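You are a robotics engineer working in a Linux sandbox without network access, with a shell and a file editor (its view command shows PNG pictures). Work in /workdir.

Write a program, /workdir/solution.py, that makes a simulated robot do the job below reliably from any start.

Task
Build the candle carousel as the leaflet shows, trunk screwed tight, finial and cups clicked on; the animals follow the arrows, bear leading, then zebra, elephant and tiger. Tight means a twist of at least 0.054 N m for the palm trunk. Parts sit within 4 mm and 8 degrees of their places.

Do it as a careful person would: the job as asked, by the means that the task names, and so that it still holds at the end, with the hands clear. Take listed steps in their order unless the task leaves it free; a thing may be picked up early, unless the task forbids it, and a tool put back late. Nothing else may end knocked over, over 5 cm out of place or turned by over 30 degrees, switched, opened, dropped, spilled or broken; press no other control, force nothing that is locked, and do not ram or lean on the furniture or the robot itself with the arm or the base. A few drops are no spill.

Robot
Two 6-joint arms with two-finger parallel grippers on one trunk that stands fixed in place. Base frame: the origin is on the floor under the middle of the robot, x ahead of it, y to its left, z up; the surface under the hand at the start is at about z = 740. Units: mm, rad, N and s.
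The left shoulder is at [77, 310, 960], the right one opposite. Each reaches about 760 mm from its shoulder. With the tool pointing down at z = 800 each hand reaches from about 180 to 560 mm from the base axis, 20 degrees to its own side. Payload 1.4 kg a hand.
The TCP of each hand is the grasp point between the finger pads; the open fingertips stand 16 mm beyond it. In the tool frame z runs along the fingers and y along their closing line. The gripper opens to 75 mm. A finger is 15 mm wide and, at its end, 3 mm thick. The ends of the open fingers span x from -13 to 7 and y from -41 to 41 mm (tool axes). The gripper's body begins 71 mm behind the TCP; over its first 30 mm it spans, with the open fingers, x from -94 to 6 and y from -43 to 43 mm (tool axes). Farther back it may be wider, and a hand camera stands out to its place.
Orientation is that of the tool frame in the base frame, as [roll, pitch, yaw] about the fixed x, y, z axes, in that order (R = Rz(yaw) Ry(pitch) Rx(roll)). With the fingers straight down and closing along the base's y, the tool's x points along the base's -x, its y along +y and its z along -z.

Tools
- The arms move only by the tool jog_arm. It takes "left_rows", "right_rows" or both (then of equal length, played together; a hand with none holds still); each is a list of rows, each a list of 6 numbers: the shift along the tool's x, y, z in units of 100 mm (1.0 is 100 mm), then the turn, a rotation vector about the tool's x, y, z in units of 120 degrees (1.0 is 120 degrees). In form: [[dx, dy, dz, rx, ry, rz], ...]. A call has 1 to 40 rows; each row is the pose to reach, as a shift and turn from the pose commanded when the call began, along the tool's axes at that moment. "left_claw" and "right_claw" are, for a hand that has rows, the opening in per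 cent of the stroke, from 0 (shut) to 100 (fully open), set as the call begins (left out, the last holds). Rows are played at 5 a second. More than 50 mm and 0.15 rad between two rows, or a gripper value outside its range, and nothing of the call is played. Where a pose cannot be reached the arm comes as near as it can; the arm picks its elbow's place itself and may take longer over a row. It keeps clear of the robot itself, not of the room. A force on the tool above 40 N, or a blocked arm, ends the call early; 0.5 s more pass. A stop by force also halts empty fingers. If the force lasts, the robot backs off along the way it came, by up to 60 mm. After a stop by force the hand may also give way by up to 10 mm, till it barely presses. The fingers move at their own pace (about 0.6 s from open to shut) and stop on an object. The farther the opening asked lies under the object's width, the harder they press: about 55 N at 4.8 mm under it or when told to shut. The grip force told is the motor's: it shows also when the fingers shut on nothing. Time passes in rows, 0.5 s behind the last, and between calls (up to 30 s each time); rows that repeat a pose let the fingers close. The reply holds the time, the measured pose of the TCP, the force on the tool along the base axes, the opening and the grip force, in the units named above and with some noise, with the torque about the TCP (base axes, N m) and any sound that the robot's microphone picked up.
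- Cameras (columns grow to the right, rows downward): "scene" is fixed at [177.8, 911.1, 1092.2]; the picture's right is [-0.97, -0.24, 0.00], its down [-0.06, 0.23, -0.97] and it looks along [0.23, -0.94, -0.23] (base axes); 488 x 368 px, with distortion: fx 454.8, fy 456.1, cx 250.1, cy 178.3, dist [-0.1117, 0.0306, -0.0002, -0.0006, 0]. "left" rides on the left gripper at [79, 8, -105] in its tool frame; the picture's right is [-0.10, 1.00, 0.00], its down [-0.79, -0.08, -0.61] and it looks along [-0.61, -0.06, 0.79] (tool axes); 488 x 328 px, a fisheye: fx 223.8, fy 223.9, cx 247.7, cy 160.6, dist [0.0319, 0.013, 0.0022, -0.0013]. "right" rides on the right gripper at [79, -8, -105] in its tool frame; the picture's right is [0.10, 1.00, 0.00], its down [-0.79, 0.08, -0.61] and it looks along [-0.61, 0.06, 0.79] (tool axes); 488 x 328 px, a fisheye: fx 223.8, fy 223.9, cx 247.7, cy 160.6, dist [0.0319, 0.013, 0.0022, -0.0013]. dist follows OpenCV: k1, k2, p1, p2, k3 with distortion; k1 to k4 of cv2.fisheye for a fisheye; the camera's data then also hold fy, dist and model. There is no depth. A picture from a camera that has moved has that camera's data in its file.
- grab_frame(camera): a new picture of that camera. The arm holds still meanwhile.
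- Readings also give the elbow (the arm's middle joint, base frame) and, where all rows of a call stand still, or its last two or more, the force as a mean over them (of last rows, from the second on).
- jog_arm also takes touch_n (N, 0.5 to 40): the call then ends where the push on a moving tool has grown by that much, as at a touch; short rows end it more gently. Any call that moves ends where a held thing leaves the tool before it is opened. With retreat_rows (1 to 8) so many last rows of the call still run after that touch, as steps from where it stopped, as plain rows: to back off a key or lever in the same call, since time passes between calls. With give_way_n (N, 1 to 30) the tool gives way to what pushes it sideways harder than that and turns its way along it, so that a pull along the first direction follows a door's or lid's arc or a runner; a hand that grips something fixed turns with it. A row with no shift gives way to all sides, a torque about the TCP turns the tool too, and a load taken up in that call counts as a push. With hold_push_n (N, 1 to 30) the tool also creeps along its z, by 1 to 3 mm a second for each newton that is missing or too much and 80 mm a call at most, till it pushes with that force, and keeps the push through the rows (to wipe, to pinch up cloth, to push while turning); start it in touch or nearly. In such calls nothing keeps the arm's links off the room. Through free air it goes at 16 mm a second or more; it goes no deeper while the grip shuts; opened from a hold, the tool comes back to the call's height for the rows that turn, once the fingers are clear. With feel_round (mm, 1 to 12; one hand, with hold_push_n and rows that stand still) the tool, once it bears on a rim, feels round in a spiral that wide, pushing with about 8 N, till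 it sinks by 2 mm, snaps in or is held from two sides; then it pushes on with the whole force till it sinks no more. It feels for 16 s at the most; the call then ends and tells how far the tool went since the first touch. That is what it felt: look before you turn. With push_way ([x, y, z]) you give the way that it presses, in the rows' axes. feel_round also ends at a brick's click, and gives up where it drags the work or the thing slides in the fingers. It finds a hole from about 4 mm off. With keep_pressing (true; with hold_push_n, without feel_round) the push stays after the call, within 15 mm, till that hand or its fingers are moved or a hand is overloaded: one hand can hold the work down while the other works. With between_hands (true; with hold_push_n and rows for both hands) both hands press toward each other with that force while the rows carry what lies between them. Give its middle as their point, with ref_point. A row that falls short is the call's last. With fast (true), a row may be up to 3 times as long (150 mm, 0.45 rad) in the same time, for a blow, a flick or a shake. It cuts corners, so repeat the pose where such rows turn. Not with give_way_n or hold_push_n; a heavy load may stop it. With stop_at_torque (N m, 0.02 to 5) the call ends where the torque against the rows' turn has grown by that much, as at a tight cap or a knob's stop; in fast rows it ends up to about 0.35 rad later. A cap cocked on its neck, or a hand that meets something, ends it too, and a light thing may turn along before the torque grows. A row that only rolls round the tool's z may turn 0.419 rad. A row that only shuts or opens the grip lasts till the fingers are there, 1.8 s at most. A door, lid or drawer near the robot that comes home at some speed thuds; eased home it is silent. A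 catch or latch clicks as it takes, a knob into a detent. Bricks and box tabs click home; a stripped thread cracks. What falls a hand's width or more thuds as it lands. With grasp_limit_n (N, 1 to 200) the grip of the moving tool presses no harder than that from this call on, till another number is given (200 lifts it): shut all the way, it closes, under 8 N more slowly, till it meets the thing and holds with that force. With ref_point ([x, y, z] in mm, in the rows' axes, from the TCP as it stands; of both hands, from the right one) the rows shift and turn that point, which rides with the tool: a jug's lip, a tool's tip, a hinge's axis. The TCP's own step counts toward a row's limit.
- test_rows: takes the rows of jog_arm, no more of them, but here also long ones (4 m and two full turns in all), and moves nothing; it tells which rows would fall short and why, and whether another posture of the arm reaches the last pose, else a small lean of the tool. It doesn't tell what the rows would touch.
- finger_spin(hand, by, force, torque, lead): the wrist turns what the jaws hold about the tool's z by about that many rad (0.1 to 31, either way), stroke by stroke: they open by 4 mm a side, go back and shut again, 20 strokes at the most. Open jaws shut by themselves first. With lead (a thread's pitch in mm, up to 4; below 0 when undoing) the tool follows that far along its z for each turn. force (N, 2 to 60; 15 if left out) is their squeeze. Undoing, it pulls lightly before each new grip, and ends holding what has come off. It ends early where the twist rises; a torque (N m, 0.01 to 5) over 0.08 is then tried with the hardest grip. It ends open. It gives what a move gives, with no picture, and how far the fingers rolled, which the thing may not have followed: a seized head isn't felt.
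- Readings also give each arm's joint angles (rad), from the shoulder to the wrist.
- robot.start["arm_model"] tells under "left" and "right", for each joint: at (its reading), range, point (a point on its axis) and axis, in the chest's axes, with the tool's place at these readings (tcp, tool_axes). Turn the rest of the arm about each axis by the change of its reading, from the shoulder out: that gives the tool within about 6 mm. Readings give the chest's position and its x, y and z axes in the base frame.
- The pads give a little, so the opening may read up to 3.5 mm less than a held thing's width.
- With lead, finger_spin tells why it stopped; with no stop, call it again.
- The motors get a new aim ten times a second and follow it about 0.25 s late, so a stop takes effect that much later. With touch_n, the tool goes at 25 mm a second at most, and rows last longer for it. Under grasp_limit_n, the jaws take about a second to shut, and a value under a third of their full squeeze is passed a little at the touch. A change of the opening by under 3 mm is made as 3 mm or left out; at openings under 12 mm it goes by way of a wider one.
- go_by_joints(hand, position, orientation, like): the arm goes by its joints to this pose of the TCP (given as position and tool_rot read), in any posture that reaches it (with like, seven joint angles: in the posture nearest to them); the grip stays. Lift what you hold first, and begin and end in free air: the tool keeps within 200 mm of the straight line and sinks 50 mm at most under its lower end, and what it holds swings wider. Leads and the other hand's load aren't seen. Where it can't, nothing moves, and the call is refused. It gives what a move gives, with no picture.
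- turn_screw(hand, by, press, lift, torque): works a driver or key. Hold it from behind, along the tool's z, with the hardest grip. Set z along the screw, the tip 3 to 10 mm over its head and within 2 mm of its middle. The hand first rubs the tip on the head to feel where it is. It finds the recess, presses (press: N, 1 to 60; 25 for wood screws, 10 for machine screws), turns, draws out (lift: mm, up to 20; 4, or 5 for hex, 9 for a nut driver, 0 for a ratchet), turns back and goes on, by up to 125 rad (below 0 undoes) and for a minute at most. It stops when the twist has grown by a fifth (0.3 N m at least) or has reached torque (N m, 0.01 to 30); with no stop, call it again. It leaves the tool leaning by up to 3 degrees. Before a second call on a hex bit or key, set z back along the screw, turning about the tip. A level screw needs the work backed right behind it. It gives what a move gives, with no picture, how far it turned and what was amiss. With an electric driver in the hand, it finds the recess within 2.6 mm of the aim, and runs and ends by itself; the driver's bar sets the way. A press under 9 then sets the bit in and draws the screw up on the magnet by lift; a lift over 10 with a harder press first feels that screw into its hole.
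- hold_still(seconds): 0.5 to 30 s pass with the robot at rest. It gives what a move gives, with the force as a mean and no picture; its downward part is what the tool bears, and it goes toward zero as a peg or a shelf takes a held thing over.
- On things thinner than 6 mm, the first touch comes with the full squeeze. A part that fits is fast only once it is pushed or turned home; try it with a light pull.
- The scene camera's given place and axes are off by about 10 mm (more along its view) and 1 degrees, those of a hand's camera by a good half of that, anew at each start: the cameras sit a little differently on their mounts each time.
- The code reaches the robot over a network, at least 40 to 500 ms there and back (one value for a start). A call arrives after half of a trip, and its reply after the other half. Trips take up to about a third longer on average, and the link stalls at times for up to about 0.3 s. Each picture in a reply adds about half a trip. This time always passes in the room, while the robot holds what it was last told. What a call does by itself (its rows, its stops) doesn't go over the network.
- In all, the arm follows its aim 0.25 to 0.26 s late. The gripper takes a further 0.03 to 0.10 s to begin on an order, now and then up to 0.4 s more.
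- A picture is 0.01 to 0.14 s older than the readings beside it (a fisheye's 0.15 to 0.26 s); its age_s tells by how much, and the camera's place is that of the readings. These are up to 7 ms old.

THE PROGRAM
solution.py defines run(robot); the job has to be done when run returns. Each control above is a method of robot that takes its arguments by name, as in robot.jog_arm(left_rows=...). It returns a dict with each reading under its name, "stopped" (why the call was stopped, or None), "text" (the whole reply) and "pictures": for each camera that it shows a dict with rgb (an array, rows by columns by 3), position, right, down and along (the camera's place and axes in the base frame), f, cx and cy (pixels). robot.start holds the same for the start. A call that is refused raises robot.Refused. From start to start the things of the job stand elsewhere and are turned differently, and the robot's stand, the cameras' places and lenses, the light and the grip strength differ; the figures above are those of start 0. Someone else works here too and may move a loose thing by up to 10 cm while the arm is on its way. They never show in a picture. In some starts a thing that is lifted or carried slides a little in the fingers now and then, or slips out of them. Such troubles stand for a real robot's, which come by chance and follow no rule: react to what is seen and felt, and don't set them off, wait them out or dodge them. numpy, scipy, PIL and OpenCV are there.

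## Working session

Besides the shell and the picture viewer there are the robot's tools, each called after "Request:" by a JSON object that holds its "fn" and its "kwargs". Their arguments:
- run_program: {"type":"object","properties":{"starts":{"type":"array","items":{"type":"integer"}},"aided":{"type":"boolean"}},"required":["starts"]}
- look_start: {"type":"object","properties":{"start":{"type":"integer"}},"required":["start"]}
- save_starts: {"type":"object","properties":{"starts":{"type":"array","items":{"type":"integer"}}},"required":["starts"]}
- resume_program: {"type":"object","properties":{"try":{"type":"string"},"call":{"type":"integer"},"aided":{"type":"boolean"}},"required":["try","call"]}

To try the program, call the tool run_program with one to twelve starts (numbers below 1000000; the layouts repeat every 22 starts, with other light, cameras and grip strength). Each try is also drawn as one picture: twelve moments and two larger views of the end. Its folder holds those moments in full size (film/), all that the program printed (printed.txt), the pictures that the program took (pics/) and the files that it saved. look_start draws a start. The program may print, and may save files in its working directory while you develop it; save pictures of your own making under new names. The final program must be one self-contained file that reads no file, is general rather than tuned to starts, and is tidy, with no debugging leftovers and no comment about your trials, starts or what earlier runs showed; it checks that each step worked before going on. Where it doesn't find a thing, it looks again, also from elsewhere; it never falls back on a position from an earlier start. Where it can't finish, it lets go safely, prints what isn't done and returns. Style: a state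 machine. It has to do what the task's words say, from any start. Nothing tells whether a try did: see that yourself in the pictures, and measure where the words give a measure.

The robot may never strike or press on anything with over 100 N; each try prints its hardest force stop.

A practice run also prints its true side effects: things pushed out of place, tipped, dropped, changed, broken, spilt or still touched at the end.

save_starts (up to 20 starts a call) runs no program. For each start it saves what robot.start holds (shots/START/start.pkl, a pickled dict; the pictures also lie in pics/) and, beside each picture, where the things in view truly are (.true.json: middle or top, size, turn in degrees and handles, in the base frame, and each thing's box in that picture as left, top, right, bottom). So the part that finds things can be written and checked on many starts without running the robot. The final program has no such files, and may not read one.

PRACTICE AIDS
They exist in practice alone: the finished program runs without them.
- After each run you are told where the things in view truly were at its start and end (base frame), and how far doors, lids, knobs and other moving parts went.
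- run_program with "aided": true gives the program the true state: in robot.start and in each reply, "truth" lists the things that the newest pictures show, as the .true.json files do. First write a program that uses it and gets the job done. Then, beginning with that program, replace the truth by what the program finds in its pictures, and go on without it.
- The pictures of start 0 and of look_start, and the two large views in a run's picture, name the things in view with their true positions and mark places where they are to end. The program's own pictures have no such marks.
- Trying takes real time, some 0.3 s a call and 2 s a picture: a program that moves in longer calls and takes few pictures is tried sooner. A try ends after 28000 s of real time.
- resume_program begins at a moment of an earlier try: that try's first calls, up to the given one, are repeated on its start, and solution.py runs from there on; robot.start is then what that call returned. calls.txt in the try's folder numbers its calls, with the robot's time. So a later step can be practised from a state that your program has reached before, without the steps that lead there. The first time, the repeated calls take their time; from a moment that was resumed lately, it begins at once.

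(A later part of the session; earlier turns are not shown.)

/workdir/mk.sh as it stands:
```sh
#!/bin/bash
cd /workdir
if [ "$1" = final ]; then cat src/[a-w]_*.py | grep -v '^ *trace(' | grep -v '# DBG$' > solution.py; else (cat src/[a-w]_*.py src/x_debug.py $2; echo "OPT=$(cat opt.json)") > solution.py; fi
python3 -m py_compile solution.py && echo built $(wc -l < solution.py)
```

```bash
cd /workdir; cat src/j_stock.py; ls runs | tail -30; cat dry.py
```

```text
# ------------------------------------------------- keeping track of things

BIG_THINGS = (["base", "rack"], ["turntable"], ["fan", "crown"])
SMALL_THINGS = (["trunk"] + ["candle"] * 4, [*ANIMALS, "collar", "finial"] + ["cup"] * 4)
HOST_DOUBT = {"base": doubt(2, 0.03, 0.6), "turntable": doubt(1.5, 0.08, 0.6), "trunk": doubt(1.5, 0, 0.6, 0.006)}
PROUD = {"trunk": 4.0, "finial": 1.0, "cup": 2.0}   # the parts that get fastened, and how high they stand until then


class Lost(Trouble):
    """A thing is not where it was thought to be."""

    def __init__(self, thing):
        super().__init__(f"the {thing.name} is not where it was", thing)


def blade_mask(shot, fan):
    """The pixels of a picture that the blades of the seated fan cover, however it has turned."""
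    pine = (paint_numbers(shot) == PAINT_NUMBER["pine"]).astype(np.uint8) & silhouette(shot, [fan])
    return cv2.dilate(cv2.morphologyEx(pine, cv2.MORPH_OPEN, disc(1)), disc(3)) > 0


@cache
def base_with_cups(places):
    return Shape(*SHAPES["base"].solids, *(Solid(SHAPES["cup"].solids[0].outline, at=place) for place in places))


def as_built(room, thing):
    """A thing's shape and all that could hide it; clicked cups count as part of the base, as they show how it is turned."""
    cups = [cup for cup in room.things if cup.name == "cup" and cup.fast and thing.name == "base"]
    shape = base_with_cups(tuple(tuple(cup.seat.position) for cup in cups)) if cups else thing.shape
    return shape, [other for other in room.others(thing) if other not in cups]


def sight(room, thing, shots):
    """Where some pictures show a thing that should be near its known place, or None.

    A loose part has to match clearly, unless a search has already found nothing better.
    """
    shape, others = as_built(room, thing)
    if thing in room.carousel():
        due = Thing(thing.name, thing.position + UP * (not thing.fast) * PROUD.get(thing.name, 0), thing.axes, shape)
        prior = HOST_DOUBT.get(thing.name, doubt(1.5, 0, 0.7))
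        guesses = [(due, prior)] + [(due, 9 * prior)] * (thing.name in TOPS)
    else:
        spin = 0.0 if is_round(thing.name, thing.axes) else 0.05
        guesses = [(thing, doubt(2.5, spin, 0.6, 0.03 * (thing.axes[2, 2] < 0.999))), (thing, doubt(4, 3 * spin, 2, 0.15))]
        if thing.name in ANIMALS:
            guesses += [(thing.moved(thing.point([shift, 0, 0]), thing.axes @ rot_z(np.pi)), guesses[0][1]) for shift in (0, 5)]
        if thing.name in FOLDS:
            guesses += [(thing.moved(axes=thing.axes @ rot_z(way * 2 / FOLDS[thing.name])), doubt(2.5, 0.1, 0.6)) for way in (-1, 1)]
    seen = best_fit(guesses, shots, others)
    seen = seen if thing.seat else or_leaning(seen, shots, others)
    seen = or_tumbled(seen, shots, others, thing.bounds()[0][2] + 1) if thing.sought else seen
    trace("sight", thing.name, seen.position, "moved", seen.position - thing.position, np.degrees(turn_between(thing.axes, seen.axes)), seen.match, seen.evidence)
    return seen if seen.match > (GOOD_MATCH if thing.sought or thing in room.carousel() else CLEAR_MATCH) else None


def is_small_on_seat(thing):
    """Whether a thing is a part of the carousel that shows little of itself, so that the base must help to place it."""
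    return thing.seat is not None and thing.name not in TOPS


def relocate(room, thing, shots):
    """Takes note of where some pictures show a thing, and gives that pose."""
    base = room.named("base")[0]
    if is_small_on_seat(thing):
        room.correct(base, sight(room, base, shots) or base)
    seen = sight(room, thing, shots)
    if seen is None or (is_small_on_seat(thing) and norm((seen.position - thing.position)[:2]) > 5):
        raise Lost(thing)
    room.correct(thing, seen)
    return seen


def align(room, shot, thing, seen):
    """Shifts a picture's camera so that the picture shows a thing where other pictures do."""
    base = room.named("base")[0]
    marks = [(thing, seen, 3.0, GOOD_MATCH)]
    if is_small_on_seat(thing):
        marks = [(base, Thing("base", base.position, base.axes, as_built(room, base)[0]), 3.0, GOOD_MATCH), (thing, seen, 1.5, CLEAR_MATCH)]
    for mark, pose, spread, least in marks:
        before, shot.doubt = shot.doubt, np.zeros((3, 3))
        shown = fit(pose, [shot], doubt(spread), as_built(room, mark)[1])
        trace("aligned", shot.side, mark.name, pose.position - shown.position, shown.match, shown.evidence)
        if shown.match > least:
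            shot.place = shot.place + pose.position - shown.position
        shot.doubt = 0.3 * shown.covariance[:3, :3] if shown.match > least else before


def sight_on_seat(room, part, seat, shots):
    """The pose in which some pictures show a part on or over a seat, or None, and whether it sits well there."""
    due = seat.thing(relocate(room, seat.host, shots))
    proud = (not part.fast) * PROUD.get(part.name, 0)
    spin = 0.0 if is_round(part.name, due.axes) else 0.1
    if part.name in ("crown", "fan"):
        fits = [fit(pose, shots, doubt(0.7, spin / 2, 1.0), room.others(part)) for pose in spun(due, 0.2)]
        due.axes = rot_z(max(fits, key=lambda seen: seen.match).yaw())
    guesses = [(due.moved(due.position + proud * UP), doubt(0.7, spin / 2, 1.0, 0.008))]
    guesses += [(due.moved(due.position + height * UP), doubt(2.5, spin, 4, 0.1)) for height in np.arange(3, seat.depth + 4, 9)]
    seen = best_fit(guesses, shots, room.others(part))
    if part.name in ANIMALS:
        seen = or_tumbled(seen, shots, room.others(part), due.position[2], due.yaw() + QUARTERS[::2])
    offset, twist = seen.position - due.position, turn_between(due.axes, seen.axes) * [1, 1, part.name in ANIMALS]
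    trace("on seat", part.name, offset, np.degrees(twist), seen.match, "evidence", seen.evidence)
    if seen.match < GOOD_MATCH or (part.name == "candle" and overlap(seen, shots) < 0.1):
        return None, False
    return seen, norm(offset[:2]) < 3 and offset[2] < 3.4 + proud and norm(twist) < 0.11


def follow_turntable(room, shots):
    """Takes note of how far the turntable has turned, going by its animals' paints, and gives that angle."""
    turntable, angles = room.named("turntable")[0], np.radians(np.arange(-180, 180, 2))
    scores = np.zeros(len(angles))
    for animal in room.carousel():
        if animal.name in ANIMALS[1:]:
            body = animal.point([[x, 0, z] for x in (-12, -6, 0, 6, 11) for z in (23, 28)]) - turntable.position
            scores += votes(shots, turntable.position + body @ rot_z(angles).mT)[PAINTS_OF[animal.name][0]].mean(1)
    angle = angles[ndimage.gaussian_filter1d(scores, 4, mode="wrap").argmax()] if scores.max() > 0.2 else 0.0
    room.correct(turntable, turntable.moved(axes=rot_z(angle) @ turntable.axes))
    trace("turntable turned", np.degrees(angle), scores.max())
    return angle


def take_stock(room, chart, groups, rise=0.5):
    """Adds the missing things that a chart shows, and follows those that it shows to have moved."""
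    def is_gone(thing):
        shots = nearest_shots(chart.shots, thing.middle(), 4)
        return chart.covers(thing.middle()) and len(shots) > 1 and sight(room, thing, shots) is None

    for group in groups:
        gone = [thing for thing in room.things if thing.name in group and thing not in room.carousel() and is_gone(thing)]
        known = [thing for thing in room.things if thing not in gone]
        wanted = list((Counter(group) - Counter(thing.name for thing in known)).elements())
        for seen in chart.find(wanted, known, rise) if wanted else ():
            trace("found", seen.name, seen.position, seen.axes[:, 2], seen.match, seen.score)
            seen.sought = room.clutter is not None
            room.things.append(seen)
            if len(room.named(seen.name)) > group.count(seen.name):
                room.things.remove(next(thing for thing in room.named(seen.name) if thing in gone))
056_start118
056_start119
056_start120
056_start121
056_start122
056_start123
057_start124
057_start125
057_start126
057_start127
057_start128
057_start129
057_start130
057_start131
057_start133
057_start135
057_start136
057_start137
058_start132
058_start134
058_start138
058_start139
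058_start140
058_start141
058_start142
058_start151
058_start152
058_start153
058_start157
058_start158
# kinematic dry run of the whole state machine, vision stubbed
import lib,sys,time,pickle,traceback
from lib import *
import i6
G=lib.__dict__
_bs=Route.by_search
class Fake:
    class Refused(Exception): pass
    def __init__(s): s.q={}; s.w={k:75. for k in SIDES}; s.calls=0; s.rows=0; s.looks=0; s.B=None
    def reply(s):
        r=dict(t=1,stopped=None,text='',heard='snap' if s.state=='click' else None)
        for side in SIDES:
            j=s.q[side]; way=1 if side=='right' else -1
            r[side+'_joint angles']=[way*j[0],j[1],0,j[2]+np.pi/2,j[3]+np.pi/2,-way*j[4]+np.pi/2,-way*j[5]]; r[side+'_width']=s.w[side]; r[side+'_contact_force']=[0,0,0]
        return r
def run_layout(k,verbose=False):
    room=i6.world(k); room.clutter=room.clutter[0]; F=Fake(); F.state=''
    for a in room.arms: F.q[a.side]=a.joints
    F.start=F.reply(); B=Builder(F); out=[]; W=[]; NS=[]; t0=time.time()
    B.room.things,B.room.clutter=room.things,room.clutter
    for a,b in zip(B.room.arms,room.arms): a.calibration.values=b.calibration.values; a.locate(); a.goal=a.tcp,a.tool
    def follow(a,path,push=0.,learn=True):
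        a.goal=a.calibration.forward(path[-1]); q=a.calibration.motor_joints(path[-1]); a.joints=a.aim=F.q[a.side]=q; a.play=0; a.locate(); F.calls+=1; F.rows+=len(path)
        if F.state=='click' and push: B.link.clicks+=1
        g,l=B.room.gaps(a,np.array(path),a.width,None,more=B.room.other_arm(a))
        g=g[:,:-1]; l=l[:-1]; g=g[:,(2*len(FINGER_BALLS) if F.state in('click','screw','tow') else 0):]
        if g.min()<0 and F.state!='tow':
            i,b=np.unravel_index(g.argmin(),g.shape); b+=len(l)-g.shape[1]; hb=hand_balls(a.side,a.width); p,R=a.calibration.forward(path[i]); P=p+R@hb[min(b,len(hb)-1),:3]
            near=min(B.room.things+[B.room.clutter],key=lambda t:t.distance(P[None],99)[0])
            out.append('<gap%.0f b%d row%d/%d %s %s %s>'%(g.min(),b,i,len(path),F.state,'.'.join(f.name for f in traceback.extract_stack()[-4:-1]),getattr(near,'name','clutter')))
    def grip(a,o): a.width=F.w[a.side]=max(o,B.held.width-1 if o==0 else 0); F.calls+=1
    def look(a):
        F.calls+=1; F.looks+=1
        class S: covered=False; place=a.tcp+a.tool@MOUNT[a.side][0]
        return S
    Arm.follow=follow; Arm.grip=grip; Arm.look=look; Arm.relax=lambda a:None; Arm.nudge=lambda a,p:None; Arm.anchor=lambda a:None; F.hold_still=lambda **k:F.reply()
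    Hand.look_in_hand=lambda *a:None; G['align']=lambda *a:None; G['hand_mask']=G['blade_mask']=lambda *a:False; G['best_fit']=lambda g,*a:g[0][0]
    def seen(t): s=t.moved(); s.match=1; s.evidence=99; s.covariance=np.eye(6); return s
    G['fit']=lambda t,*a:seen(t)
    G['sight']=lambda room,t,shots:seen(t); G['sight_on_seat']=lambda room,p,seat,shots:(p,True); G['follow_turntable']=lambda *a:-3.
    def tr(*w):
        if verbose: print('   ',*[('%.2f'%x if isinstance(x,float) else x) for x in w])
        if w[0]=='plan': out.append('%s%s%.0f/%.0f%s'%(w[1][:3],w[6][0].upper(),w[5],w[3],'r' if isinstance(w[-1],tuple) else ''))
        if w[0]=='fetch': out.append('FETCH:%s%s%.0f(w%d h%.0f)'%(w[1][:3],w[6][0].upper(),w[5],w[8],w[10]))
        if w[0]=='grip plan': out.append('[%s%.0f]'%(w[3][0],w[2]))
        if w[0]=='watched from': W.append((w[1],w[4],np.degrees(np.arccos(abs(w[2][1])))))
        if w[0]=='towed': out.append('TOW%s %.1f'%(w[2][:2].astype(int),w[3]))
        if w[0]=='peck' and w[1] in('cup','candle'): out.append('(%s)'%w[2])
    def pr(*w):
        m='***'+' '.join(map(str,w))+'***'
        if m not in out[-6:]: out.append(m)
    G['trace']=tr; G['print']=pr
    def bs(r):
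        t=time.time(); c=_bs(r); NS.append(time.time()-t); return c
    Route.by_search=bs
    def spy(n):
        f=getattr(B,n)
        def g(): F.state=n; return f()
        g.__name__=n; setattr(B,n,g)
    for n in 'choose plan pick set_down insert verify look_again click screw tow search find_carousel recover inspect finish'.split(): spy(n)
    B.survey=B.choose
    try: B.run()
    except Exception: out.append(traceback.format_exc())
    out.append('| watch n%d %s search n%d max%.0fs'%(len(W),np.percentile(W,[10,50,90],0).T.astype(int).tolist(),len(NS),max(NS+[0])))
    sys.stdout.write('L%d %.0fs c%d r%d p%d %s\n'%(k,time.time()-t0,F.calls,F.rows,F.looks,' '.join(out))); sys.stdout.flush()
    return B
print=__builtins__.print if hasattr(__builtins__,'print') else __builtins__['print']
if __name__=='__main__':
    for k in sys.argv[1:]: run_layout(int(k.rstrip('v')),k.endswith('v'))
```

```bash
cd /workdir; grep -n -i "finial\|^plan\|fetch" runs/058_start153/printed.txt | cut -c1-220 | head -70; ls runs/058_start153 | head
```

```text
3:pick: the fingers shut to 0 mm on the finial
4:pick: the finial is not where it was
5:plan: no hand can get at the finial
6:plan: no hand can get at the finial
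7:plan: no hand can get at the finial
8:plan: no hand can get at the finial
9:plan: no hand can get at the finial
10:plan: no hand can get at the finial
11:plan: no hand can get at the finial
12:plan: no hand can get at the finial
13:plan: no hand can get at the finial
14:plan: no hand can get at the finial
15:plan: no hand can get at the finial
16:plan: no hand can get at the finial
17:plan: no hand can get at the finial
18:plan: no hand can get at the finial
19:plan: no hand can get at the finial
20:plan: no hand can get at the finial
21:not done: finial, cup, cup, cup, cup, candle, candle, candle, candle
calls.txt
film
film.png
log.txt
m106.pkl
m145.pkl
m173.pkl
m237.pkl
m278.pkl
m302.pkl
```

```bash
cd /workdir; ./mk.sh dbg; timeout 300 python3 dry.py 21; cat i6.py | head -50
```

```text
built 2877
L21 51s c810 r2784 p266 colR2/3 turR1/2 beaL0/12r beaR0/6 zebL0/1 eleR0/1 tigR1/2 truR0/1 croR2/4 fanR2/3 FETCH:finR2(w21 h2) finL3/4 [r1] cupL2/3 (-48/54) [r4] cupR2/3 (41/54) [r3] cupL2/13r cupR2/5 (-98/-40) [r4] cupL4/16r cupR2/5 (131/-35) [r5] canL0/1 (-48/54) canR0/1 (31/59) canL1/4 (-78/64) canR2/3 (-98/-34) ***the carousel is built*** | watch n40 [[220, 280, 350], [6, 15, 27], [19, 32, 78]] search n19 max1s
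from lib import *
def yp(R): return '%d/%d'%(np.degrees(bearing(np.cross(R[:,1],UP))),np.degrees(np.arctan2(-R[2,0],-R[2,2])))
def world(k):
    K,V=pickle.load(open(f'/workdir/runs/{RUNS[k]}/found.pkl','rb')); arms=[Arm(None,s) for s in SIDES]; room=Room(arms)
    for a,v,y in zip(arms,V,(-320,380)):
        a.calibration.values=v; a.joints=a.aim=inverse(a.side,np.array([280.,y,1000]),tool_axes(0,.26))[0]; a.width=75; a.locate(); a.goal=a.tcp,a.tool
        a.tcp=a.tcp+[0,0,500]
    for d in K: t=Thing(d['name'],d['position']); vars(t).update(d); room.things.append(t)
    C=Clutter.__new__(Clutter); C.heights,C.front=pickle.load(open(f'runs/{RUNS[k]}/clutter.pkl','rb'))
    zs=np.arange(C.CORNER[2],C.END[2],C.CELL); C.field=np.float32(ndimage.distance_transform_edt(zs-TABLE>C.heights[...,None])-0.5)*C.CELL; room.clutter=[C]
    return room
def built(room,B):
    p=B.position; o=[B]+[t for t in room.things if t.name in('rack','candle')]
    o+=[Thing('turntable',p+[0,0,34]),Thing('trunk',p+[0,0,68]),Thing('crown',p+[0,0,138]),Thing('fan',p+[0,0,160]),Thing('finial',p+[0,0,189])]
    o+=[Thing(n,p+36*heading(a)+[0,0,38],rot_z(a+np.pi/2)) for n,a in zip(ANIMALS,QUARTERS)]
    return o
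if __name__=='__main__':
  H={n:Holds.of(n) for n in('cup','candle')}
  for k in range(22):
    room=world(k); B=[t for t in room.things if t.name=='base'][0]; room.things=built(room,B); out=[]
    for n,z,push in(('cup',18,32),('candle',32,0)):
      for a in (QUARTERS+np.pi/4)[[0,3]]:
        seat=Seat(n,B,78*heading(a-wrap(B.yaw(),np.pi/2)*0+(wrap(B.yaw(),np.pi/2)-B.yaw()))+[0,0,z]); s=''
        for arm in room.arms:
            c,p,t=H[n].rate(room,arm,seat.thing(),DROP_SLACK,seat.lifts(),push=push); c=c+H[n].costs/2; i=c.argmin()
            if np.isfinite(c[i]): s+='%s%.1f %s '%(arm.side[0],c[i],yp(t[i]))
        out.append('%-30s'%s)
    print('L%-2d'%k,'%d,%d'%tuple(B.position[:2]),'|'.join(out))
```

```bash
cd /workdir; grep -n -i "finial" runs/058_start153/log.txt | cut -c1-240 | head -40; cat h25.py; python3 h25.py 058_start153 finial | head -30
```

```text
17:  62 found finial [ 685.1 -172.1  749. ] [-0.9 -0.4  0.1] 0.71 0.84
141:  390 sight finial [ 687.7 -171.3  748.1] moved [ 1.1  0.4 -0.9] [-1.   1.9  0.3] 0.60 141.30
328:792 t1322 cpu136 PLAN finial
329:  792 fetch finial [ 686.7 -171.7  749. ] 5.52 start 2.29 right width 21.00 hold 1.89 -> [ 492.4 -365.8  749. ]
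330:792 t1322 cpu139 PICK finial
331:  797 sight finial [ 682.  -175.1  749.1] moved [-4.6 -3.4  0.1] [ 0.5 -0.  11.4] 0.57 108.72
332:!! 804 pick: the fingers shut to 0 mm on the finial
333:804 t1347 cpu140 RECOVER finial
334:805 t1348 cpu140 PLAN finial
335:  805 plan finial [ 682.  -175.1  749.1] 5.56 start 2.83 right 0/-40 [-8.5  0.  22.9] -> [ 529.8 -162.5  928.9]
336:805 t1348 cpu140 PICK finial
337:  809 sight finial [ 684.7 -179.6  747.5] moved [ 2.6 -4.6 -1.5] [-3.6  4.7 -1.6] 0.30 94.01
338:!! 809 pick: the finial is not where it was
339:809 t1352 cpu140 RECOVER finial
341:  819 tumbled finial 0.43 0.49 [1.  0.1 0.1] 0.76 0.64
342:  819 tumbled finial 0.23 0.44 [-0.  0.  1.] 0.11 0.10
343:  819 found finial [ 699.1 -150.8  749.1] [-0.8 -0.5  0.1] 0.43 0.64
344:819 t1371 cpu143 PLAN finial
345:!! 819 plan: no hand can get at the finial
346:819 t1371 cpu146 RECOVER finial
348:  830 found finial [ 703.4 -153.1  748.6] [-1.   0.2  0.1] 0.60 0.81
349:830 t1399 cpu147 PLAN finial
350:!! 830 plan: no hand can get at the finial
351:830 t1399 cpu150 RECOVER finial
353:  839 found finial [ 681.1 -152.7  748.6] [1.  0.1 0.1] 0.73 0.86
354:839 t1420 cpu150 PLAN finial
355:!! 839 plan: no hand can get at the finial
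356:839 t1420 cpu153 RECOVER finial
358:  848 found finial [ 681.  -153.   748.3] [1.  0.1 0.1] 0.69 0.82
359:848 t1441 cpu154 PLAN finial
360:!! 848 plan: no hand can get at the finial
361:848 t1441 cpu156 RECOVER finial
363:  859 found finial [ 701.6 -149.8  748.9] [-1.  -0.1  0.1] 0.59 0.84
364:859 t1466 cpu157 PLAN finial
365:!! 859 plan: no hand can get at the finial
366:859 t1466 cpu159 RECOVER finial
368:  868 found finial [ 681.  -153.1  748.5] [1.  0.1 0.1] 0.67 0.84
369:868 t1487 cpu160 PLAN finial
370:!! 868 plan: no hand can get at the finial
371:868 t1487 cpu163 RECOVER finial
from lib import *
for run,name in (('058_start140','zebra'),('058_start142','zebra'),('058_start153','finial')):
    R=Rec(run); last=None
    for c in sorted(R.by):
        T=[(t['centre'],t['tilt'],t['yaw'],t.get('foot_top_z')) for t in R.by[c]['truth'] or [] if t['name'].endswith(name)]
        if T and T!=last and c>150: print(run,c,R.by[c]['tag'],T); last=T
058_start140 152 verify [([239.0, 199.0, 763.0], 0, -63.0, [740.0, 786.0])]
058_start140 242 pick [([239.0, 198.0, 786.0], 1, -63.0, [763.0, 810.0])]
058_start140 253 search [([263.0, -31.0, 758.0], 105, 163.0, [735.0, 780.0])]
058_start142 157 pick [([260.0, -157.0, 763.0], 0, 68.0, [740.0, 786.0])]
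058_start142 194 pick [([260.0, -156.0, 788.0], 0, 68.0, [765.0, 811.0])]
058_start142 204 search [([406.0, -118.0, 804.0], 56, 84.0, [784.0, 823.0])]
058_start153 152 pick [([681.0, -175.0, 750.0], 85, -70.0, [736.0, 764.0])]
058_start153 807 pick [([695.0, -150.0, 750.0], 85, 96.0, [736.0, 764.0])]
```

```bash
cd /workdir; cat src/g_room.py
```

```text
# ---------------------------------------------------------- room for the arms

AMPLE = 20.0   # gaps wider than this all count the same, mm
WIDE_OPEN = 75.0


def row_of_balls(start, end, count, radius):
    return np.c_[np.linspace(start, end, count), np.full(count, radius)]


def finger_balls():
    """Small balls over the finger on the tool's +y side, when it is shut."""
    balls = []
    for z in (14.5, 10, 5, -1, -8, -16, -25, -35, -45, -54):
        back, thick = (np.interp(-z, -FINGER[:, 0], FINGER[:, k]) for k in (1, 2))
        count = int(np.ceil((FINGER_FRONT - back) / (8 - min(z, 0) / 4))) + 1
        balls.append(row_of_balls([back + 1.5, thick - 1.5, z], [FINGER_FRONT - 1.5, thick - 1.5, z], count, 1.5))
        if z < -5:
            balls.append(row_of_balls([back + 1.5, 1.5, z], [FINGER_FRONT - 1.5, 1.5, z], 2, 1.5))
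    return np.vstack(balls)


FINGER_BALLS = finger_balls()
PALM_BALLS = np.vstack([row_of_balls([-82, y, -72], [-6, y, -72], 5, 14) for y in (-32, -11, 11, 32)]
                       + [row_of_balls([-44, 0, -100], [-44, 0, -190], 5, 31), [-82, 0, -98, 20],
                          row_of_balls([-5, 0, -123], [62, 0, -123], 7, 8)])
CAMERA_BALLS = np.array([[0, -4, -9, 15.5], [2, 0, -20, 17], [0, 4, -9, 15.5]])
HULL_BALLS = np.vstack([row_of_balls([tip, 35 * way, 12], [root, 57 * way, -58], 6, 0)
                        for tip, root in ((-8, -72), (3, 3)) for way in (-1, 1)]
                       + [row_of_balls([-87, -57, -55], [-87, 57, -55], 6, 0), row_of_balls([-104, -34, -80], [-104, 34, -80], 4, 0),
                          row_of_balls([81, -10, -123], [81, 10, -123], 2, 17)])


def hand_balls(side, width):
    """Balls (x, y, z, radius) that fill a hand, in the tool's axes; the camera's come last."""
    finger = FINGER_BALLS + [0, width / 2, 0, 0]
    return np.vstack([finger, finger * [1, -1, 1, 1], PALM_BALLS, CAMERA_BALLS + np.r_[MOUNT[side][0], 0]])


def link_balls(side, joints):
    """Centres and radii of balls that fill the wrist motor, the forearm and the upper arm."""
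    origins, joint_axes, _, _ = chain(side, joints)
    shoulder, elbow, hinge, wrist = np.moveaxis(origins[:, 1:5], 1, 0)
    centres = [wrist + 48 * joint_axes[:, 4], *np.linspace(hinge, elbow, 7), *np.linspace(elbow, shoulder, 6)[1:-1]]
    return np.stack(centres, 1), np.r_[38.0, [46] * 11]


BODY = [Thing("body", [65, 0, 450], shape=Shape(block(200, 880, 410, plain=True), block(150, 880, 430, plain=True)))] + [
    Thing("shoulder", SHOULDER[side] - [0, 0, 110], shape=Shape(rod(66, 160, plain=True))) for side in SIDES]
PARK, PARK_AXES = {"right": np.array([280.0, -320, 1000]), "left": np.array([280.0, 380, 1000])}, tool_axes(0.0, 0.26)
IDLE_HAND = {side: Thing("hand", PARK[other] + PARK_AXES @ [5, 0, 16], PARK_AXES @ DOWN, Shape(block(200, 125, 260, plain=True)))
             for side, other in zip(SIDES, SIDES[::-1])}
HANDY_RANGE, FAR_RANGE = 460.0, 495.0   # of the base from the right shoulder; beyond the second its far studs are out of reach


def range_of(position):
    return norm((position - SHOULDER["right"])[..., :2])


def hull_gap(arm, motor_joints, obstacles):
    """How far a hand stays from the rest of the robot, as the robot itself reckons: wide open, and where the motors read."""
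    tcp, tool = forward(arm.side, motor_joints)
    points = (tcp[:, None] + HULL_BALLS[:, :3] @ tool.mT).reshape(-1, 3)
    limit = np.tile(HULL_BALLS[:, 3] + AMPLE + arm.caution, len(tcp))
    distance = np.min([thing.distance(points, limit) for thing in obstacles], 0)
    return (distance.reshape(len(tcp), len(HULL_BALLS)) - HULL_BALLS[:, 3]).min(1) - arm.caution


def wind_up(arm, joints, push):
    """How poor postures are for pushing down: the motors' aim must lead far, and yet be a pose that the robot takes."""
    joints = arm.calibration.motor_joints(joints)
    aims = joints + arm.give(joints, push)
    links, radii = link_balls(arm.side, aims)
    link_gaps = BODY[0].distance(links.reshape(-1, 3), 80).reshape(links.shape[:2]) - radii
    allowed = (link_gaps[:, :8] > 8).all(1) & (hull_gap(arm, aims, BODY) > 12) & (travel_left(aims) > 0.05)
    return np.where(allowed, (norm(forward(arm.side, aims)[0] - forward(arm.side, joints)[0]) / 160) ** 2, np.inf)


class Bulk:
    """The room that an arm takes up as it stands, amply."""

    def __init__(self, arm):
        balls = np.vstack([PALM_BALLS, HULL_BALLS])
        links, radii = link_balls(arm.side, arm.true_joints[None])
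        self.centres, self.radii = np.vstack([arm.tcp + balls[:, :3] @ arm.tool.T, links[0]]), np.r_[balls[:, 3], radii] + 24

    def distance(self, points, limit):
        low, high = self.centres.min(0) - self.radii.max(), self.centres.max(0) + self.radii.max()
        near, distance = norm(points - np.clip(points, low, high)) < limit, limit.copy()
        distance[near] = np.minimum((spatial.distance.cdist(points[near], self.centres) - self.radii).min(1), limit[near])
        return distance


class Room:
    """The things on the table, and the room that they leave the arms; plans take the idle arm for parked."""

    def __init__(self, arms):
        self.arms, self.things, self.clutter, self.fetched = arms, [], None, []

    def named(self, name):
        return [thing for thing in self.things if thing.name == name]

    def carousel(self):
        return [thing for thing in self.things if thing.seat or thing.name == "base"]

    def others(self, thing):
        """All that could hide a thing."""
        return [other for other in self.things if other is not thing] + [arm.load() for arm in self.arms if arm.held]

    def other_arm(self, arm):
        """The other arm as it stands, and what it holds."""
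        other = self.arms[arm is self.arms[0]]
        return [Bulk(other), other.load()] if other.held else [Bulk(other)]

    def correct(self, thing, seen):
        """Takes note of where a thing was seen; what hardly leans counts as upright, and the carousel moves as a whole."""
        if thing not in self.carousel():
            return thing.take(seen.moved(axes=rot_z(seen.yaw())) if seen.axes[2, 2] > np.cos(0.11) else seen)
        base = self.named("base")[0]
        base.position = base.position + (seen.position - thing.position) * [1, 1, 0]
        if thing is base:
            base.axes = rot_z(seen.yaw())
        elif thing.name == "turntable":
            thing.seat.yaw = seen.yaw() - base.yaw()
        for part in sorted(self.things, key=lambda part: part.position[2]):
            if part.seat:
                part.take(part.seat.thing())

    def leeway(self, points, skip=()):
        """How far some points on the table lie from everything else."""
        flat = np.c_[points.reshape(-1, 3)[:, :2], np.full(points.size // 3, TABLE + 5)]
        distance = np.minimum(flat[:, 0] - self.clutter.front, 90)
        for thing in [self.clutter] + self.things:
            if thing not in skip:
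                distance = thing.distance(flat, distance.clip(0))
        return distance.reshape(points.shape[:-1])

    def free_spots(self, part):
        """Some handy places on the table where a part can rest with room about it, off the way that the base may be drawn."""
        grid = np.stack(np.meshgrid(np.arange(240, 520, 15.0), np.arange(-450, 220, 15.0), TABLE), -1).reshape(-1, 3)
        base = self.named("base")[0].position
        drawn = base - max(range_of(base) - HANDY_RANGE, 0) * unit((base - SHOULDER["right"]) * [1, 1, 0])
        leeway = np.minimum(self.leeway(grid, [part]), norm(grid - drawn) - 115) - np.ptp(part.shape.box[:, :2], axis=0).max() / 2
        cramped = np.where(leeway > 12, 5 * np.maximum(55 - leeway, 0), np.inf)
        wishes = [(340, -320), (350, -130), (350, 0), (350, 160), (480, -330)]
        return grid[sorted({(norm(grid[:, :2] - wish) + cramped).argmin() for wish in wishes})]

    def gaps(self, arm, joints, width, load=None, skip=(), more=()):
        """For rows of true joint angles: the gap of each ball, and last of the hand's hull, and the gap it needs at least."""
        tcp, tool = arm.calibration.forward(joints)
        balls = hand_balls(arm.side, width)
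        count = len(balls)
        if load is not None:
            balls = np.vstack([balls, np.c_[load.point(load.shape.skin), np.zeros(len(load.shape.skin))]])
        links, link_radii = link_balls(arm.side, joints)
        centres = np.concatenate([tcp[:, None] + balls[:, :3] @ tool.mT, links[:, :8]], 1)
        radii = np.r_[balls[:, 3], link_radii[:8]]
        points, limit = centres.reshape(-1, 3), np.tile(radii + AMPLE, len(joints))
        distance = np.minimum(points[:, 2] - TABLE, limit)
        robot = (*BODY, *(more or [IDLE_HAND[arm.side]]))
        for thing in (*robot, self.clutter, *self.things):
            if thing not in skip:
                distance = thing.distance(points, distance.clip(0))
        gaps = distance.reshape(len(joints), -1) - radii
        own_arm = (norm(centres[:, count - 2, None] - links[:, 2:]) - link_radii[2:]).min(1) - radii[count - 2]
        gaps[:, count - 2] = np.minimum(gaps[:, count - 2], own_arm)
        gaps = np.c_[gaps, hull_gap(arm, arm.calibration.motor_joints(joints), robot)]
        return gaps, np.r_[np.interp(norm(balls[:, :3]), [15, 60, 130], [1.0, 2.5, 3.5]), [3.0] * 8, 2.0]

    def clear(self, arm, joints, width, load=None, skip=(), margin=0.0):
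        gaps, least = self.gaps(arm, joints, width, load, skip, self.other_arm(arm))
        return (gaps > np.maximum(least, margin)).all(1)

    def rate(self, arm, positions, axes, width, skip=(), push=0.0, spare=1.0):
        """How awkward poses are for an arm: infinite where they are out of reach, have no room or cannot push so hard.

        Plans keep something to spare, for things turning out a little otherwise.
        """
        joints, reach = arm.calibration.inverse(positions, axes)
        travel = travel_left(joints - arm.calibration.values[:6])
        cost = np.where((reach > 2 + 2 * spare) & (travel > 0.045 + 0.035 * spare), 0.0, np.inf)
        if push:
            cost[np.isfinite(cost)] = wind_up(arm, joints[np.isfinite(cost)], push)
        usable = np.flatnonzero(np.isfinite(cost))
        for rows in np.array_split(usable, len(usable) // 400 + 1) if len(usable) else ():
            gaps, least = self.gaps(arm, joints[rows], width, skip=skip)
            tight = (np.maximum(1 - gaps / (4.5 * least), 0) ** 2).sum(1)
            strain = (3 * np.exp(-reach[rows] / 12) + 6 * np.exp(-reach[rows] / 4) + 3 * np.exp(-travel[rows] / 0.15)
                      + 0.3 * joints[rows, 5] ** 2 + 0.8 * joints[rows, 4] ** 2)
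            short = (least - gaps).max(1).clip(0)
            cost[rows] += np.where(short <= 1.3 * (1 - spare), 2 * np.sqrt(tight) + strain + 3 * short, np.inf)
        return cost

    def viewpoints(self, arm, target, count, rating):
        """Poses from which a hand's camera sees a point, from sides as different as can be.

        The rating tells how poor some places of the camera are.
        """
        yaws = bearing(target - SHOULDER[arm.side]) + np.linspace(-1.5, 1.5, 7)
        yaw, pitch, roll, aside, far = map(np.ravel, np.meshgrid(yaws, [-0.3, 0.1, 0.5, 0.9, 1.25], [-0.45, 0, 0.45],
                                                                 [-0.8, 0, 0.8], [170, 220, 280, 350]))
        axes, (mount, camera_axes) = tool_axes(yaw, pitch, roll), MOUNT[arm.side]
        sights = -np.matvec(axes @ camera_axes, unit(np.outer(aside, [1, 0, 0]) + [0, -0.35, 1]))
        cameras = target + far[:, None] * sights
        places = cameras - axes @ mount
        costs = self.rate(arm, places, axes, WIDE_OPEN) + 2 * aside ** 2 + np.maximum(TABLE + 140 - places[:, 2], 0) / 30
        rows = np.flatnonzero(np.isfinite(costs) & (places[:, 2] > TABLE + 60) & (sights[:, 2] > 0)
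                              & (arm.spare_reach(places, axes) > EASY_REACH))
        rows = rows[self.clear(arm, arm.solve(places[rows], axes[rows])[0], WIDE_OPEN, margin=16)] if len(rows) else rows
        costs, chosen = costs[rows] + rating(cameras[rows]), []
        while len(chosen) < min(count, len(rows)):
            chosen.append(rows[costs.argmin()])
            costs += 6 * np.exp(-(norm(sights[rows] - sights[chosen[-1]]) / 0.5) ** 2)
        return [(places[row], axes[row]) for row in sorted(chosen, key=lambda row: bearing(sights[row] @ rot_z(yaws[3] + np.pi)))]

    def hidden_share(self, cameras, thing, near, blockers):
        """For some places of a camera, how much of a thing's edges near a point lies behind blockers or a full hand."""
        points = thing.point(thing.shape.edges[:, 0])
        points = points[norm(points - near) < max(60, np.percentile(norm(points - near), 20))]
        points = np.random.default_rng(0).choice(points, 24)
        origins, points = np.repeat(cameras, len(points), 0), np.tile(points, (len(cameras), 1))
        seen = unhidden(origins, points, blockers)
        for arm in self.arms:
            if arm.held:
                seen &= ~screened(finger_sheets(arm), points, unit(origins - points))
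        return 1 - seen.reshape(len(cameras), 24).mean(1)


class Route:
    """A way for an arm, with what it holds, to a goal past all obstacles; the farther from its ends, the more room it keeps."""

    LEVERS = np.array([500, 500, 350, 240, 170, 100])   # mm per rad of each joint

    def __init__(self, room, arm, goal):
        self.arm, self.ends = arm, np.array([arm.true_joints, goal])
        self.gaps = partial(room.gaps, arm, width=arm.width, load=arm.held, more=room.other_arm(arm))
        gaps, least = self.gaps(self.ends)
        self.floor = np.minimum(least, gaps - 0.5)
        self.places, self.tools = arm.calibration.forward(self.ends)

    def free_run(self, *corners, wary=False):
        """The postures along straight joint moves as far as there is room, and whether that is to the end.

        A wary run needs its full room as soon as it goes sideways.
        """
        path = in_steps(self.arm.side, corners, 9, 0.06)
        places, tools = self.arm.calibration.forward(path)
        offsets, twists = places[:, None] - self.places, 70 * norm(norm(tools[:, None] - self.tools))
        more = 0.14 * (norm(offsets) + twists) + wary * (norm(offsets[..., :2]) + twists)
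        need = np.minimum((self.floor + more[..., None]).min(1), 12)
        free = np.logical_and.accumulate((self.gaps(path)[0] > need).all(1))
        return path[free], free[-1]

    def over_the_top(self, wary):
        """Straight across, or up, across and down, no higher than need be."""
        near = norm(self.places[1] - self.places[0]) < 130
        for level in TABLE + np.r_[[0] * bool(near), 60:330:20]:
            rises = np.maximum(level - self.places[:, 2], 0)[:, None] * np.linspace(0, 1, 5)[:, None, None] * UP
            joints, reached = self.arm.solve(self.arm.within_reach(self.places + rises, self.tools), self.tools)
            corners = [self.ends[0], *joints[1:, 0], *joints[:0:-1, 1], self.ends[1]]
            if reached[1:][rises[1:, :, 2] > 0].all() and self.free_run(*corners, wary=wary)[1]:
                return corners
        return None

    def by_search(self):
        """Grows a tree of free moves from each end, at random, till the two meet."""
        rng, trees = np.random.default_rng(), [[[end]] for end in self.ends]

        def grow(tree, wish):
            branch = min(tree, key=lambda branch: norm((branch[-1] - wish) * self.LEVERS))
            path, arrived = self.free_run(branch[-1], wish)
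            if len(path):
                tree.append(branch + [path[-1 if arrived else len(path) * 3 // 4]])
            return arrived

        for attempt in range(1200):
            own, other = trees[attempt % 2], trees[1 - attempt % 2]
            place, tool = self.arm.calibration.forward(own[rng.integers(len(own))][-1])
            size, count = rng.choice([25, 60, 140]), len(own)
            wish, reached = self.arm.solve(place + size * (rng.normal(size=3) + 0.6 * UP), turn(rng.normal(size=3) * size / 350) @ tool)
            if reached:
                grow(own, wish)
            if len(own) > count and grow(other, own[-1][-1]):
                return self.shortened(trees[0][-1] + trees[1][-1][-2::-1])
        raise OutOfReach(f"no way for the {self.arm.side} hand")

    def shortened(self, corners):
        if len(corners) < 3:
            return corners
        skip = next((k for k in range(len(corners) - 1, 1, -1) if self.free_run(corners[0], corners[k])[1]), 1)
        return corners[:1] + self.shortened(corners[skip:])

    def path(self):
        """True joint angles in rows that are the shorter, the less room there is."""
        path = in_steps(self.arm.side, self.over_the_top(True) or self.over_the_top(False) or self.by_search(), 5, 0.02)
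        places, tools = self.arm.calibration.forward(path)
        steps = np.maximum(norm(np.diff(places, axis=0)), 200 * norm(norm(np.diff(tools, axis=0))))
        rows = np.cumsum(steps / np.clip(1.8 * self.gaps(path[1:])[0].min(1), 10, 36))
        return path[np.r_[np.flatnonzero(np.diff(np.floor(rows))) + 1, -1]]
```

```bash
cd /workdir; cat src/e_see.py
```

```text
# ------------------------------------------------------------ finding things

ANIMALS = ("bear", "zebra", "elephant", "tiger")
PAINTS_OF = {"base": ["brown"], "rack": ["pine"], "turntable": ["pine", "brass"], "fan": ["pine", "red"], "crown": ["green"],
             "trunk": ["brown"], "candle": ["red"], "collar": ["brass"], "finial": ["brass"], "cup": ["brass"],
             "bear": ["brown"], "zebra": ["white"], "elephant": ["grey"], "tiger": ["orange"]}
# The tilts about its x and about its y, in degrees, at which a part can rest beside upright; the likelier ones come first.
FALLEN = {"collar": ([90], []), "cup": ([67, 108, 180], []), "finial": ([85], []), "candle": ([90], []), "trunk": ([90], []),
          "bear": ([-93, 93], [73, -86, 183, 130, 210]), "zebra": ([-93, 93], [78, -85, 208, 129]),
          "elephant": ([-93, 93], [82, -84, 189, 130, 212]), "tiger": ([-93, 93], [75, -81, 178, 134])}
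TOPS = {"rack": [RACK_TOP, RACK_FLOOR], "base": [BASE_TOP], "turntable": [DISC_TOP]}
FOLDS = {"base": 4, "turntable": 4, "fan": 8, "crown": 6}   # how often a part repeats itself round its axis
WIDE_PARTS, LEANS = ("turntable", "fan", "crown"), (0.15, 0.3)   # these may lie partly on another, leaning by about so many rad
GOOD_MATCH, CLEAR_MATCH, SURE_MATCH = 0.42, 0.56, 0.72


def resting(name, spot, axes, floor=TABLE):
    """A part lying or standing on a floor with its middle over a spot."""
    thing = Thing(name, [0, 0, 0], axes)
    return thing.moved(np.r_[spot[:2] - thing.middle()[:2], floor - thing.bounds()[0][2] - 1])


def attitudes(name):
    """The axes with which a part can rest; upright comes first."""
    rolls, pitches = FALLEN.get(name, ([], []))
    return [*rot_x(np.radians([0] + rolls)), *rot_y(np.radians(pitches))]


def spun(thing, step):
    """A part that repeats itself round its axis, in all the turns that look different."""
    return [thing.moved(axes=thing.axes @ rot_z(angle)) for angle in np.arange(0, 2 * np.pi / FOLDS[thing.name], step)]


def or_leaning(seen, shots, others):
    """A fit as it is or, if it is a poor one of a wide part, a better one with a side of the part up on something."""
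    if seen.name not in WIDE_PARTS or seen.match > CLEAR_MATCH:
        return seen
    poses = [pose.moved(np.r_[pose.position[:2], TABLE + lean * pose.shape.box[1, 0]], turn(lean * heading(way)) @ pose.axes)
             for pose in spun(seen.moved(axes=np.eye(3)), 0.4) for lean in LEANS for way in np.arange(8) * np.pi / 4]
    leaning = max((fit(pose, shots, doubt(4, 0.15, 2, 0.05), others) for pose in poses), key=lambda other: other.match)
    return leaning if leaning.match > max(seen.match + 0.1, CLEAR_MATCH) else seen


def or_tumbled(seen, shots, others, floor, yaws=np.arange(12) * np.pi / 6, spread=3.0):
    """A fit as it is or, if it is no sure one of a small part, a clearly better one with the part resting in another way."""
    if seen.name not in FALLEN or seen.match > SURE_MATCH:
        return seen
    poses = [resting(seen.name, seen.middle(), rot_z(yaw) @ axes, floor) for axes in attitudes(seen.name)
             for yaw in yaws[:1 if is_round(seen.name, axes) else None]]
    fits = [fit(pose, shots, doubt(spread, 0.0 if is_round(pose.name, pose.axes) else 0.25, 0.8, 0.04 * (pose.axes[2, 2] < 0.9)), others)
            for pose in poses]
    tumbled = max(fits, key=lambda other: other.match)
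    trace("tumbled", seen.name, seen.match, tumbled.match, tumbled.axes[:, 2], overlap(tumbled, shots), overlap(seen, shots))
    return tumbled if tumbled.match > max(seen.match + 0.08, CLEAR_MATCH) and overlap(tumbled, shots) > 0.8 * overlap(seen, shots) else seen


def is_round(name, axes):
    """Whether a part that rests so looks the same from all sides."""
    return name not in (*ANIMALS, *FOLDS, "rack") and abs(axes[2, 2]) > 0.98


def nearest_shots(shots, point, count):
    seeing = [shot for shot in shots if in_view(shot, point[None])[0]]
    return sorted(seeing, key=lambda shot: norm(shot.place - point))[:count]


def floors_at(spot, things, name):
    """The heights on which a part could rest at a spot; an animal fits into none of the rack's holes."""
    floors, bare = [], True
    for thing in things:
        if thing.name in TOPS:
            gap = thing.distance(np.array([[*spot[:2], thing.position[2] + 6]]), 10)[0]
            floors += [thing.position[2] + top for top in TOPS[thing.name][:1 if name in ANIMALS else None] if gap < 5]
            bare &= gap > -5
    return floors + [TABLE] * bool(bare)


@cache
def template(name, attitude):
    """Points on top of what is painted of a resting part, and points in a band around that."""
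    thing = resting(name, np.zeros(2), attitudes(name)[attitude], 0.0)
    thing.shape = Shape(thing.shape.solids[1]) if name in ANIMALS and attitude else thing.shape
    low, high = thing.bounds()
    cell = np.sqrt(np.prod((high - low)[:2])) / 10
    pad = 3 * cell + 4
    grid = np.stack(np.meshgrid(*(np.arange(a - pad, b + pad, cell) for a, b in zip(low[:2], high)),
                                np.arange(1, high[2], 1.5), indexing="ij"), -1)
    inside = thing.distance(grid.reshape(-1, 3), 5).reshape(grid.shape[:3]) < 0.8
    tops = np.concatenate([grid[:, :, 0, :2], (inside * grid[..., 2]).max(2, keepdims=True) - 2], -1)
    off = ndimage.distance_transform_edt(~inside.any(2)) * cell
    band = tops[(off > 3) & (off < 4 + 2 * cell)]
    band[:, 2] = np.median(tops[off == 0, 2])
    return tops[off == 0], band


def silhouette(shot, things):
    mask = np.zeros(shot.rgb.shape[:2], np.uint8)
    for thing in things:
        for skin in thing.shape.skins:
            cv2.fillConvexPoly(mask, np.int32(16 * cv2.convexHull(np.float32(shot.pixels(thing.point(skin))))), 1, shift=4)
    return mask


def overlap(thing, shots):
    """How well a thing's outline and the patch of its paint cover each other in some pictures, from 0 to 1."""
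    shares = []
    for shot in shots:
        outline = silhouette(shot, [thing])
        around = cv2.distanceTransform(1 - outline, cv2.DIST_L2, 3) < 0.4 * np.sqrt(outline.sum())
        painted = sum(paint_numbers(shot) == PAINT_NUMBER[paint] for paint in PAINTS_OF[thing.name]).astype(np.uint8)
        painted = cv2.erode(cv2.dilate(painted, disc(3)), disc(2))[around & ~shot.covered] > 0
        inside = outline[around & ~shot.covered] > 0
        shares.append((painted & inside).sum() / max((painted | inside).sum(), 1))
    return np.median(shares) if shares else 0.0


class Chart:
    """Which paints the pictures agree on, over a patch of the table and at several heights.

    A thorough chart also tries the ways of resting that the paints speak less for.
    """

    CELL = np.array([3.0, 3.0, 8.0])

    def __init__(self, shots, low, high, thorough=False):
        self.shots, self.thorough = shots, thorough
        self.corner = np.r_[low, TABLE + 5]
        self.grid = np.stack(np.meshgrid(*map(np.arange, self.corner, np.r_[high, TABLE + 62], self.CELL), indexing="ij"), -1)
        self.votes = votes(shots, self.grid)

    def covers(self, point):
        return (point[:2] > self.corner[:2] + 15).all() and (point[:2] < self.grid[-1, -1, 0, :2] - 15).all()

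    def field(self, name, known):
        """The votes for a part's paints, but for those that known things account for."""
        field = sum(self.votes[paint] for paint in PAINTS_OF[name])
        for thing in known:
            if set(PAINTS_OF[thing.name]) & set(PAINTS_OF[name]):
                outline = cv2.convexHull(((thing.point(thing.shape.skin) - self.corner) / self.CELL)[:, 1::-1].round().astype(np.int32))
                field[ndimage.binary_dilation(cv2.fillConvexPoly(np.zeros(field.shape[:2], np.uint8), outline, 1))] = 0
        return field

    def peaks(self, field, size, count):
        """The middles of the strongest patches of some size."""
        blur = [size / 4 / self.CELL[0]] * 2 + [0]
        height = (ndimage.gaussian_filter(field, blur) - ndimage.gaussian_filter(field, np.multiply(blur, 2.2))).max(2)
        top = (height == ndimage.maximum_filter(height, int(size / self.CELL[0]) | 1)) & (height > 0.04)
        return self.grid[top][np.argsort(-height[top])[:count], 0]

    def poses(self, name, field, spot, known):
        """The ways a part could rest near a spot, each with how well the paints bear it out."""
        rng, found = np.random.default_rng(0), []
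        for attitude, axes in enumerate(attitudes(name)[:None if self.thorough else 4]):
            on, band = template(name, attitude)
            points, size = np.vstack([on, band]), np.ptp(on[:, :2])
            weights = np.r_[np.full(len(on), 1 / len(on)), np.full(len(band), -1 / len(band))]
            yaws = [0.0] if is_round(name, axes) or name in FOLDS else QUARTERS
            for floor in floors_at(spot, known, name):
                for yaw in yaws:
                    best = np.r_[spot[:2], yaw]
                    for spread in (1.0, 0.4, 0.15):
                        tries = best + spread * rng.uniform(-1, 1, (100, 3)) * [size / 4, size / 4, 0.7 * (len(yaws) > 1)]
                        places = points @ rot_z(tries[:, 2]).mT + np.insert(tries[:, None, :2], 2, floor, axis=2)
                        cells = np.clip(np.round((places - self.corner) / self.CELL).astype(int), 0, np.array(field.shape) - 1)
                        scores = field[tuple(np.moveaxis(cells, -1, 0))] @ weights
                        best = tries[scores.argmax()]
                    pose = resting(name, best, rot_z(best[2]) @ axes, floor)
                    found.append((scores.max() * (1 if (attitude == 0) != (name == "finial") else 0.7), pose))
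        return sorted(found, key=lambda pair: -pair[0])

    def rated(self, seen, floor):
        """Notes on a fit how well it suits the paints, how likely it is in all, and what it rests on."""
        seen.floor, seen.score = floor, overlap(seen, nearest_shots(self.shots, seen.middle(), 6))
        seen.merit = seen.match + seen.score - 0.1 * (seen.axes[2, 2] < 0.98 and seen.name != "finial")
        return seen

    def sighting(self, pose, known, rise):
        spin = 0.0 if is_round(pose.name, pose.axes) else 0.07 if pose.name in (*FOLDS, "rack") else 0.2
        seen = fit(pose, nearest_shots(self.shots, pose.middle(), 6), doubt(2.5, spin, rise), known)
        return self.rated(seen, pose.bounds()[0][2] + 1)

    def find(self, names, known, rise=0.5):
        """The parts of these names that can be made out beside the known things."""
        sightings = []
        for name in dict.fromkeys(names):
            field = self.field(name, known)
            alike = sum(PAINTS_OF[other] == PAINTS_OF[name] for other in names)
            size = np.sqrt(np.prod(np.ptp(template(name, 0)[0][:, :2], axis=0)))
            spots = [self.poses(name, field, spot, known) for spot in self.peaks(field, size, alike + 10)]
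            for rank, poses in enumerate(sorted(spots, key=lambda poses: -poses[0][0])[:alike + 3]):
                likely = max(0.7 * poses[0][0], 0.4 * max(other[0][0] for other in spots), 0.1)
                first = [(poses[0][0], pose) for pose in spun(poses[0][1], 0.2)] if name in FOLDS else poses[:4]
                here = [self.sighting(pose, known, rise) for score, pose in first if score > likely]
                if not here:
                    continue
                best = max(here, key=lambda seen: seen.match)
                shots = nearest_shots(self.shots, best.middle(), 6)
                if name in WIDE_PARTS and max(seen.score for seen in here) > 0.5:
                    here.append(self.rated(or_leaning(best, shots, known), best.floor))
                elif name in FALLEN and self.thorough and best.match < SURE_MATCH:
                    more = [self.sighting(pose, known, rise) for score, pose in poses[1:] if score > 0.3 * poses[0][0]]
                    here += [seen for seen in more if seen.match > CLEAR_MATCH]
                    if rank < 2 and all(seen.match < CLEAR_MATCH for seen in here + sightings if seen.name == name):
                        tumbled = or_tumbled(best, shots, known, best.floor, spread=6.0)
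                        here += [self.rated(tumbled, best.floor)] if tumbled is not best and tumbled.match > 0.65 else []
                sightings += here
        self.sightings = sightings  # DBG
        return assign(names, [seen for seen in sightings if seen.match > 0.4])


def assign(names, sightings):
    """The best choice of one sighting for each name, no two of them at one place."""
    places = []
    for seen in sorted(sightings, key=lambda seen: -seen.merit):
        place = next((p for p in places if norm((p[0].middle() - seen.middle())[:2]) < 17), None)
        if place is None:
            places.append(place := [])
        place.append(seen)
    table = [[next((seen for seen in place if seen.name == name), None) for place in places] for name in names]
    gains = np.array([[max(seen.merit - 0.9, 0) if seen else 0 for seen in row] for row in table])
    return [table[i][j] for i, j in zip(*optimize.linear_sum_assignment(gains, maximize=True)) if gains[i, j] > 0]


def refit_all(things, shots, rise):
    for thing in things:
        prior = doubt(2, 0.0 if is_round(thing.name, thing.axes) else 0.05, rise)
        thing.take(fit(thing, nearest_shots(shots, thing.middle(), 8), prior, [t for t in things if t is not thing]))


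def level_by(things, shots, calibrations):
    """Levels the arms' frames by where things were found to rest, and sets those on their floors."""
    floors = np.array([thing.floor for thing in things])
    feet = np.array([[*thing.middle()[:2], thing.bounds()[0][2] + 1] for thing in things])
    level(shots, calibrations, feet - np.outer(floors - TABLE, UP))
    for thing in things:
        thing.position = thing.position + (thing.floor - thing.bounds()[0][2] - 1) * UP
    refit_all(things, shots, 0.3)


class Clutter:
    """Whatever the pictures show on and beside the table that is no part of the job."""

    CELL, LOW_THINGS = 6.0, 130.0
    CORNER, END = np.array([60.0, -690.0, TABLE + 2]), np.array([900.0, 660.0, TABLE + 480])

    def __init__(self, shots, things):
        def numbers(shot):
            return np.where(cv2.dilate(silhouette(shot, things), disc(4)), PAINT_NUMBER["table"], paint_numbers(shot))

        xs, ys, zs = map(np.arange, self.CORNER, self.END, [self.CELL] * 3)
        levels = np.arange(0, 170, 12.0)
        seen = votes(shots, np.stack(np.meshgrid(xs, ys, zs[0] + levels, indexing="ij"), -1), numbers)
        through = seen.pop("table")
        bare = through[..., 0] > 0.3
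        front = np.argmax(bare[:, np.abs(ys) < 400].mean(1) > 0.7)
        wall = np.argmax(bare[front + 5:front + 65].mean(0) > 0.5)
        self.front = xs[front]
        taken = ndimage.binary_opening(~bare, np.ones((3, 3)), border_value=1)
        taken[:front + 3] = taken[:, :wall + 2] = False
        blobs, count = ndimage.label(taken)
        taken &= (ndimage.mean(sum(seen.values())[..., 0], blobs, range(count + 1)) > 0.15)[blobs]
        blocked = np.cumprod(through < 0.4, 2).sum(2) * taken
        tall = ndimage.binary_opening(blocked == len(levels), np.ones((5, 5)), border_value=1) & taken
        tall &= (xs > self.front + 390)[:, None]
        tall = ndimage.binary_propagation(tall & (xs > self.front + 520)[:, None], mask=tall)
        self.heights = ndimage.grey_dilation(np.minimum(12.0 * blocked, self.LOW_THINGS), 3)
        self.heights[ndimage.binary_dilation(tall, iterations=2, mask=taken)] = self.heights[:, :wall] = np.inf
        self.field = np.float32(ndimage.distance_transform_edt(zs - TABLE > self.heights[..., None]) - 0.5) * self.CELL

    def distance(self, points, limit):
        cells = ((points - self.CORNER) / self.CELL).clip(0, np.array(self.field.shape) - 1).T
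        distance = self.field[tuple(np.int32(cells + 0.5))].astype(float)
        near = distance < limit + self.CELL
        distance[near] = ndimage.map_coordinates(self.field, cells[:, near], order=1)
        return np.minimum(distance, limit)
```

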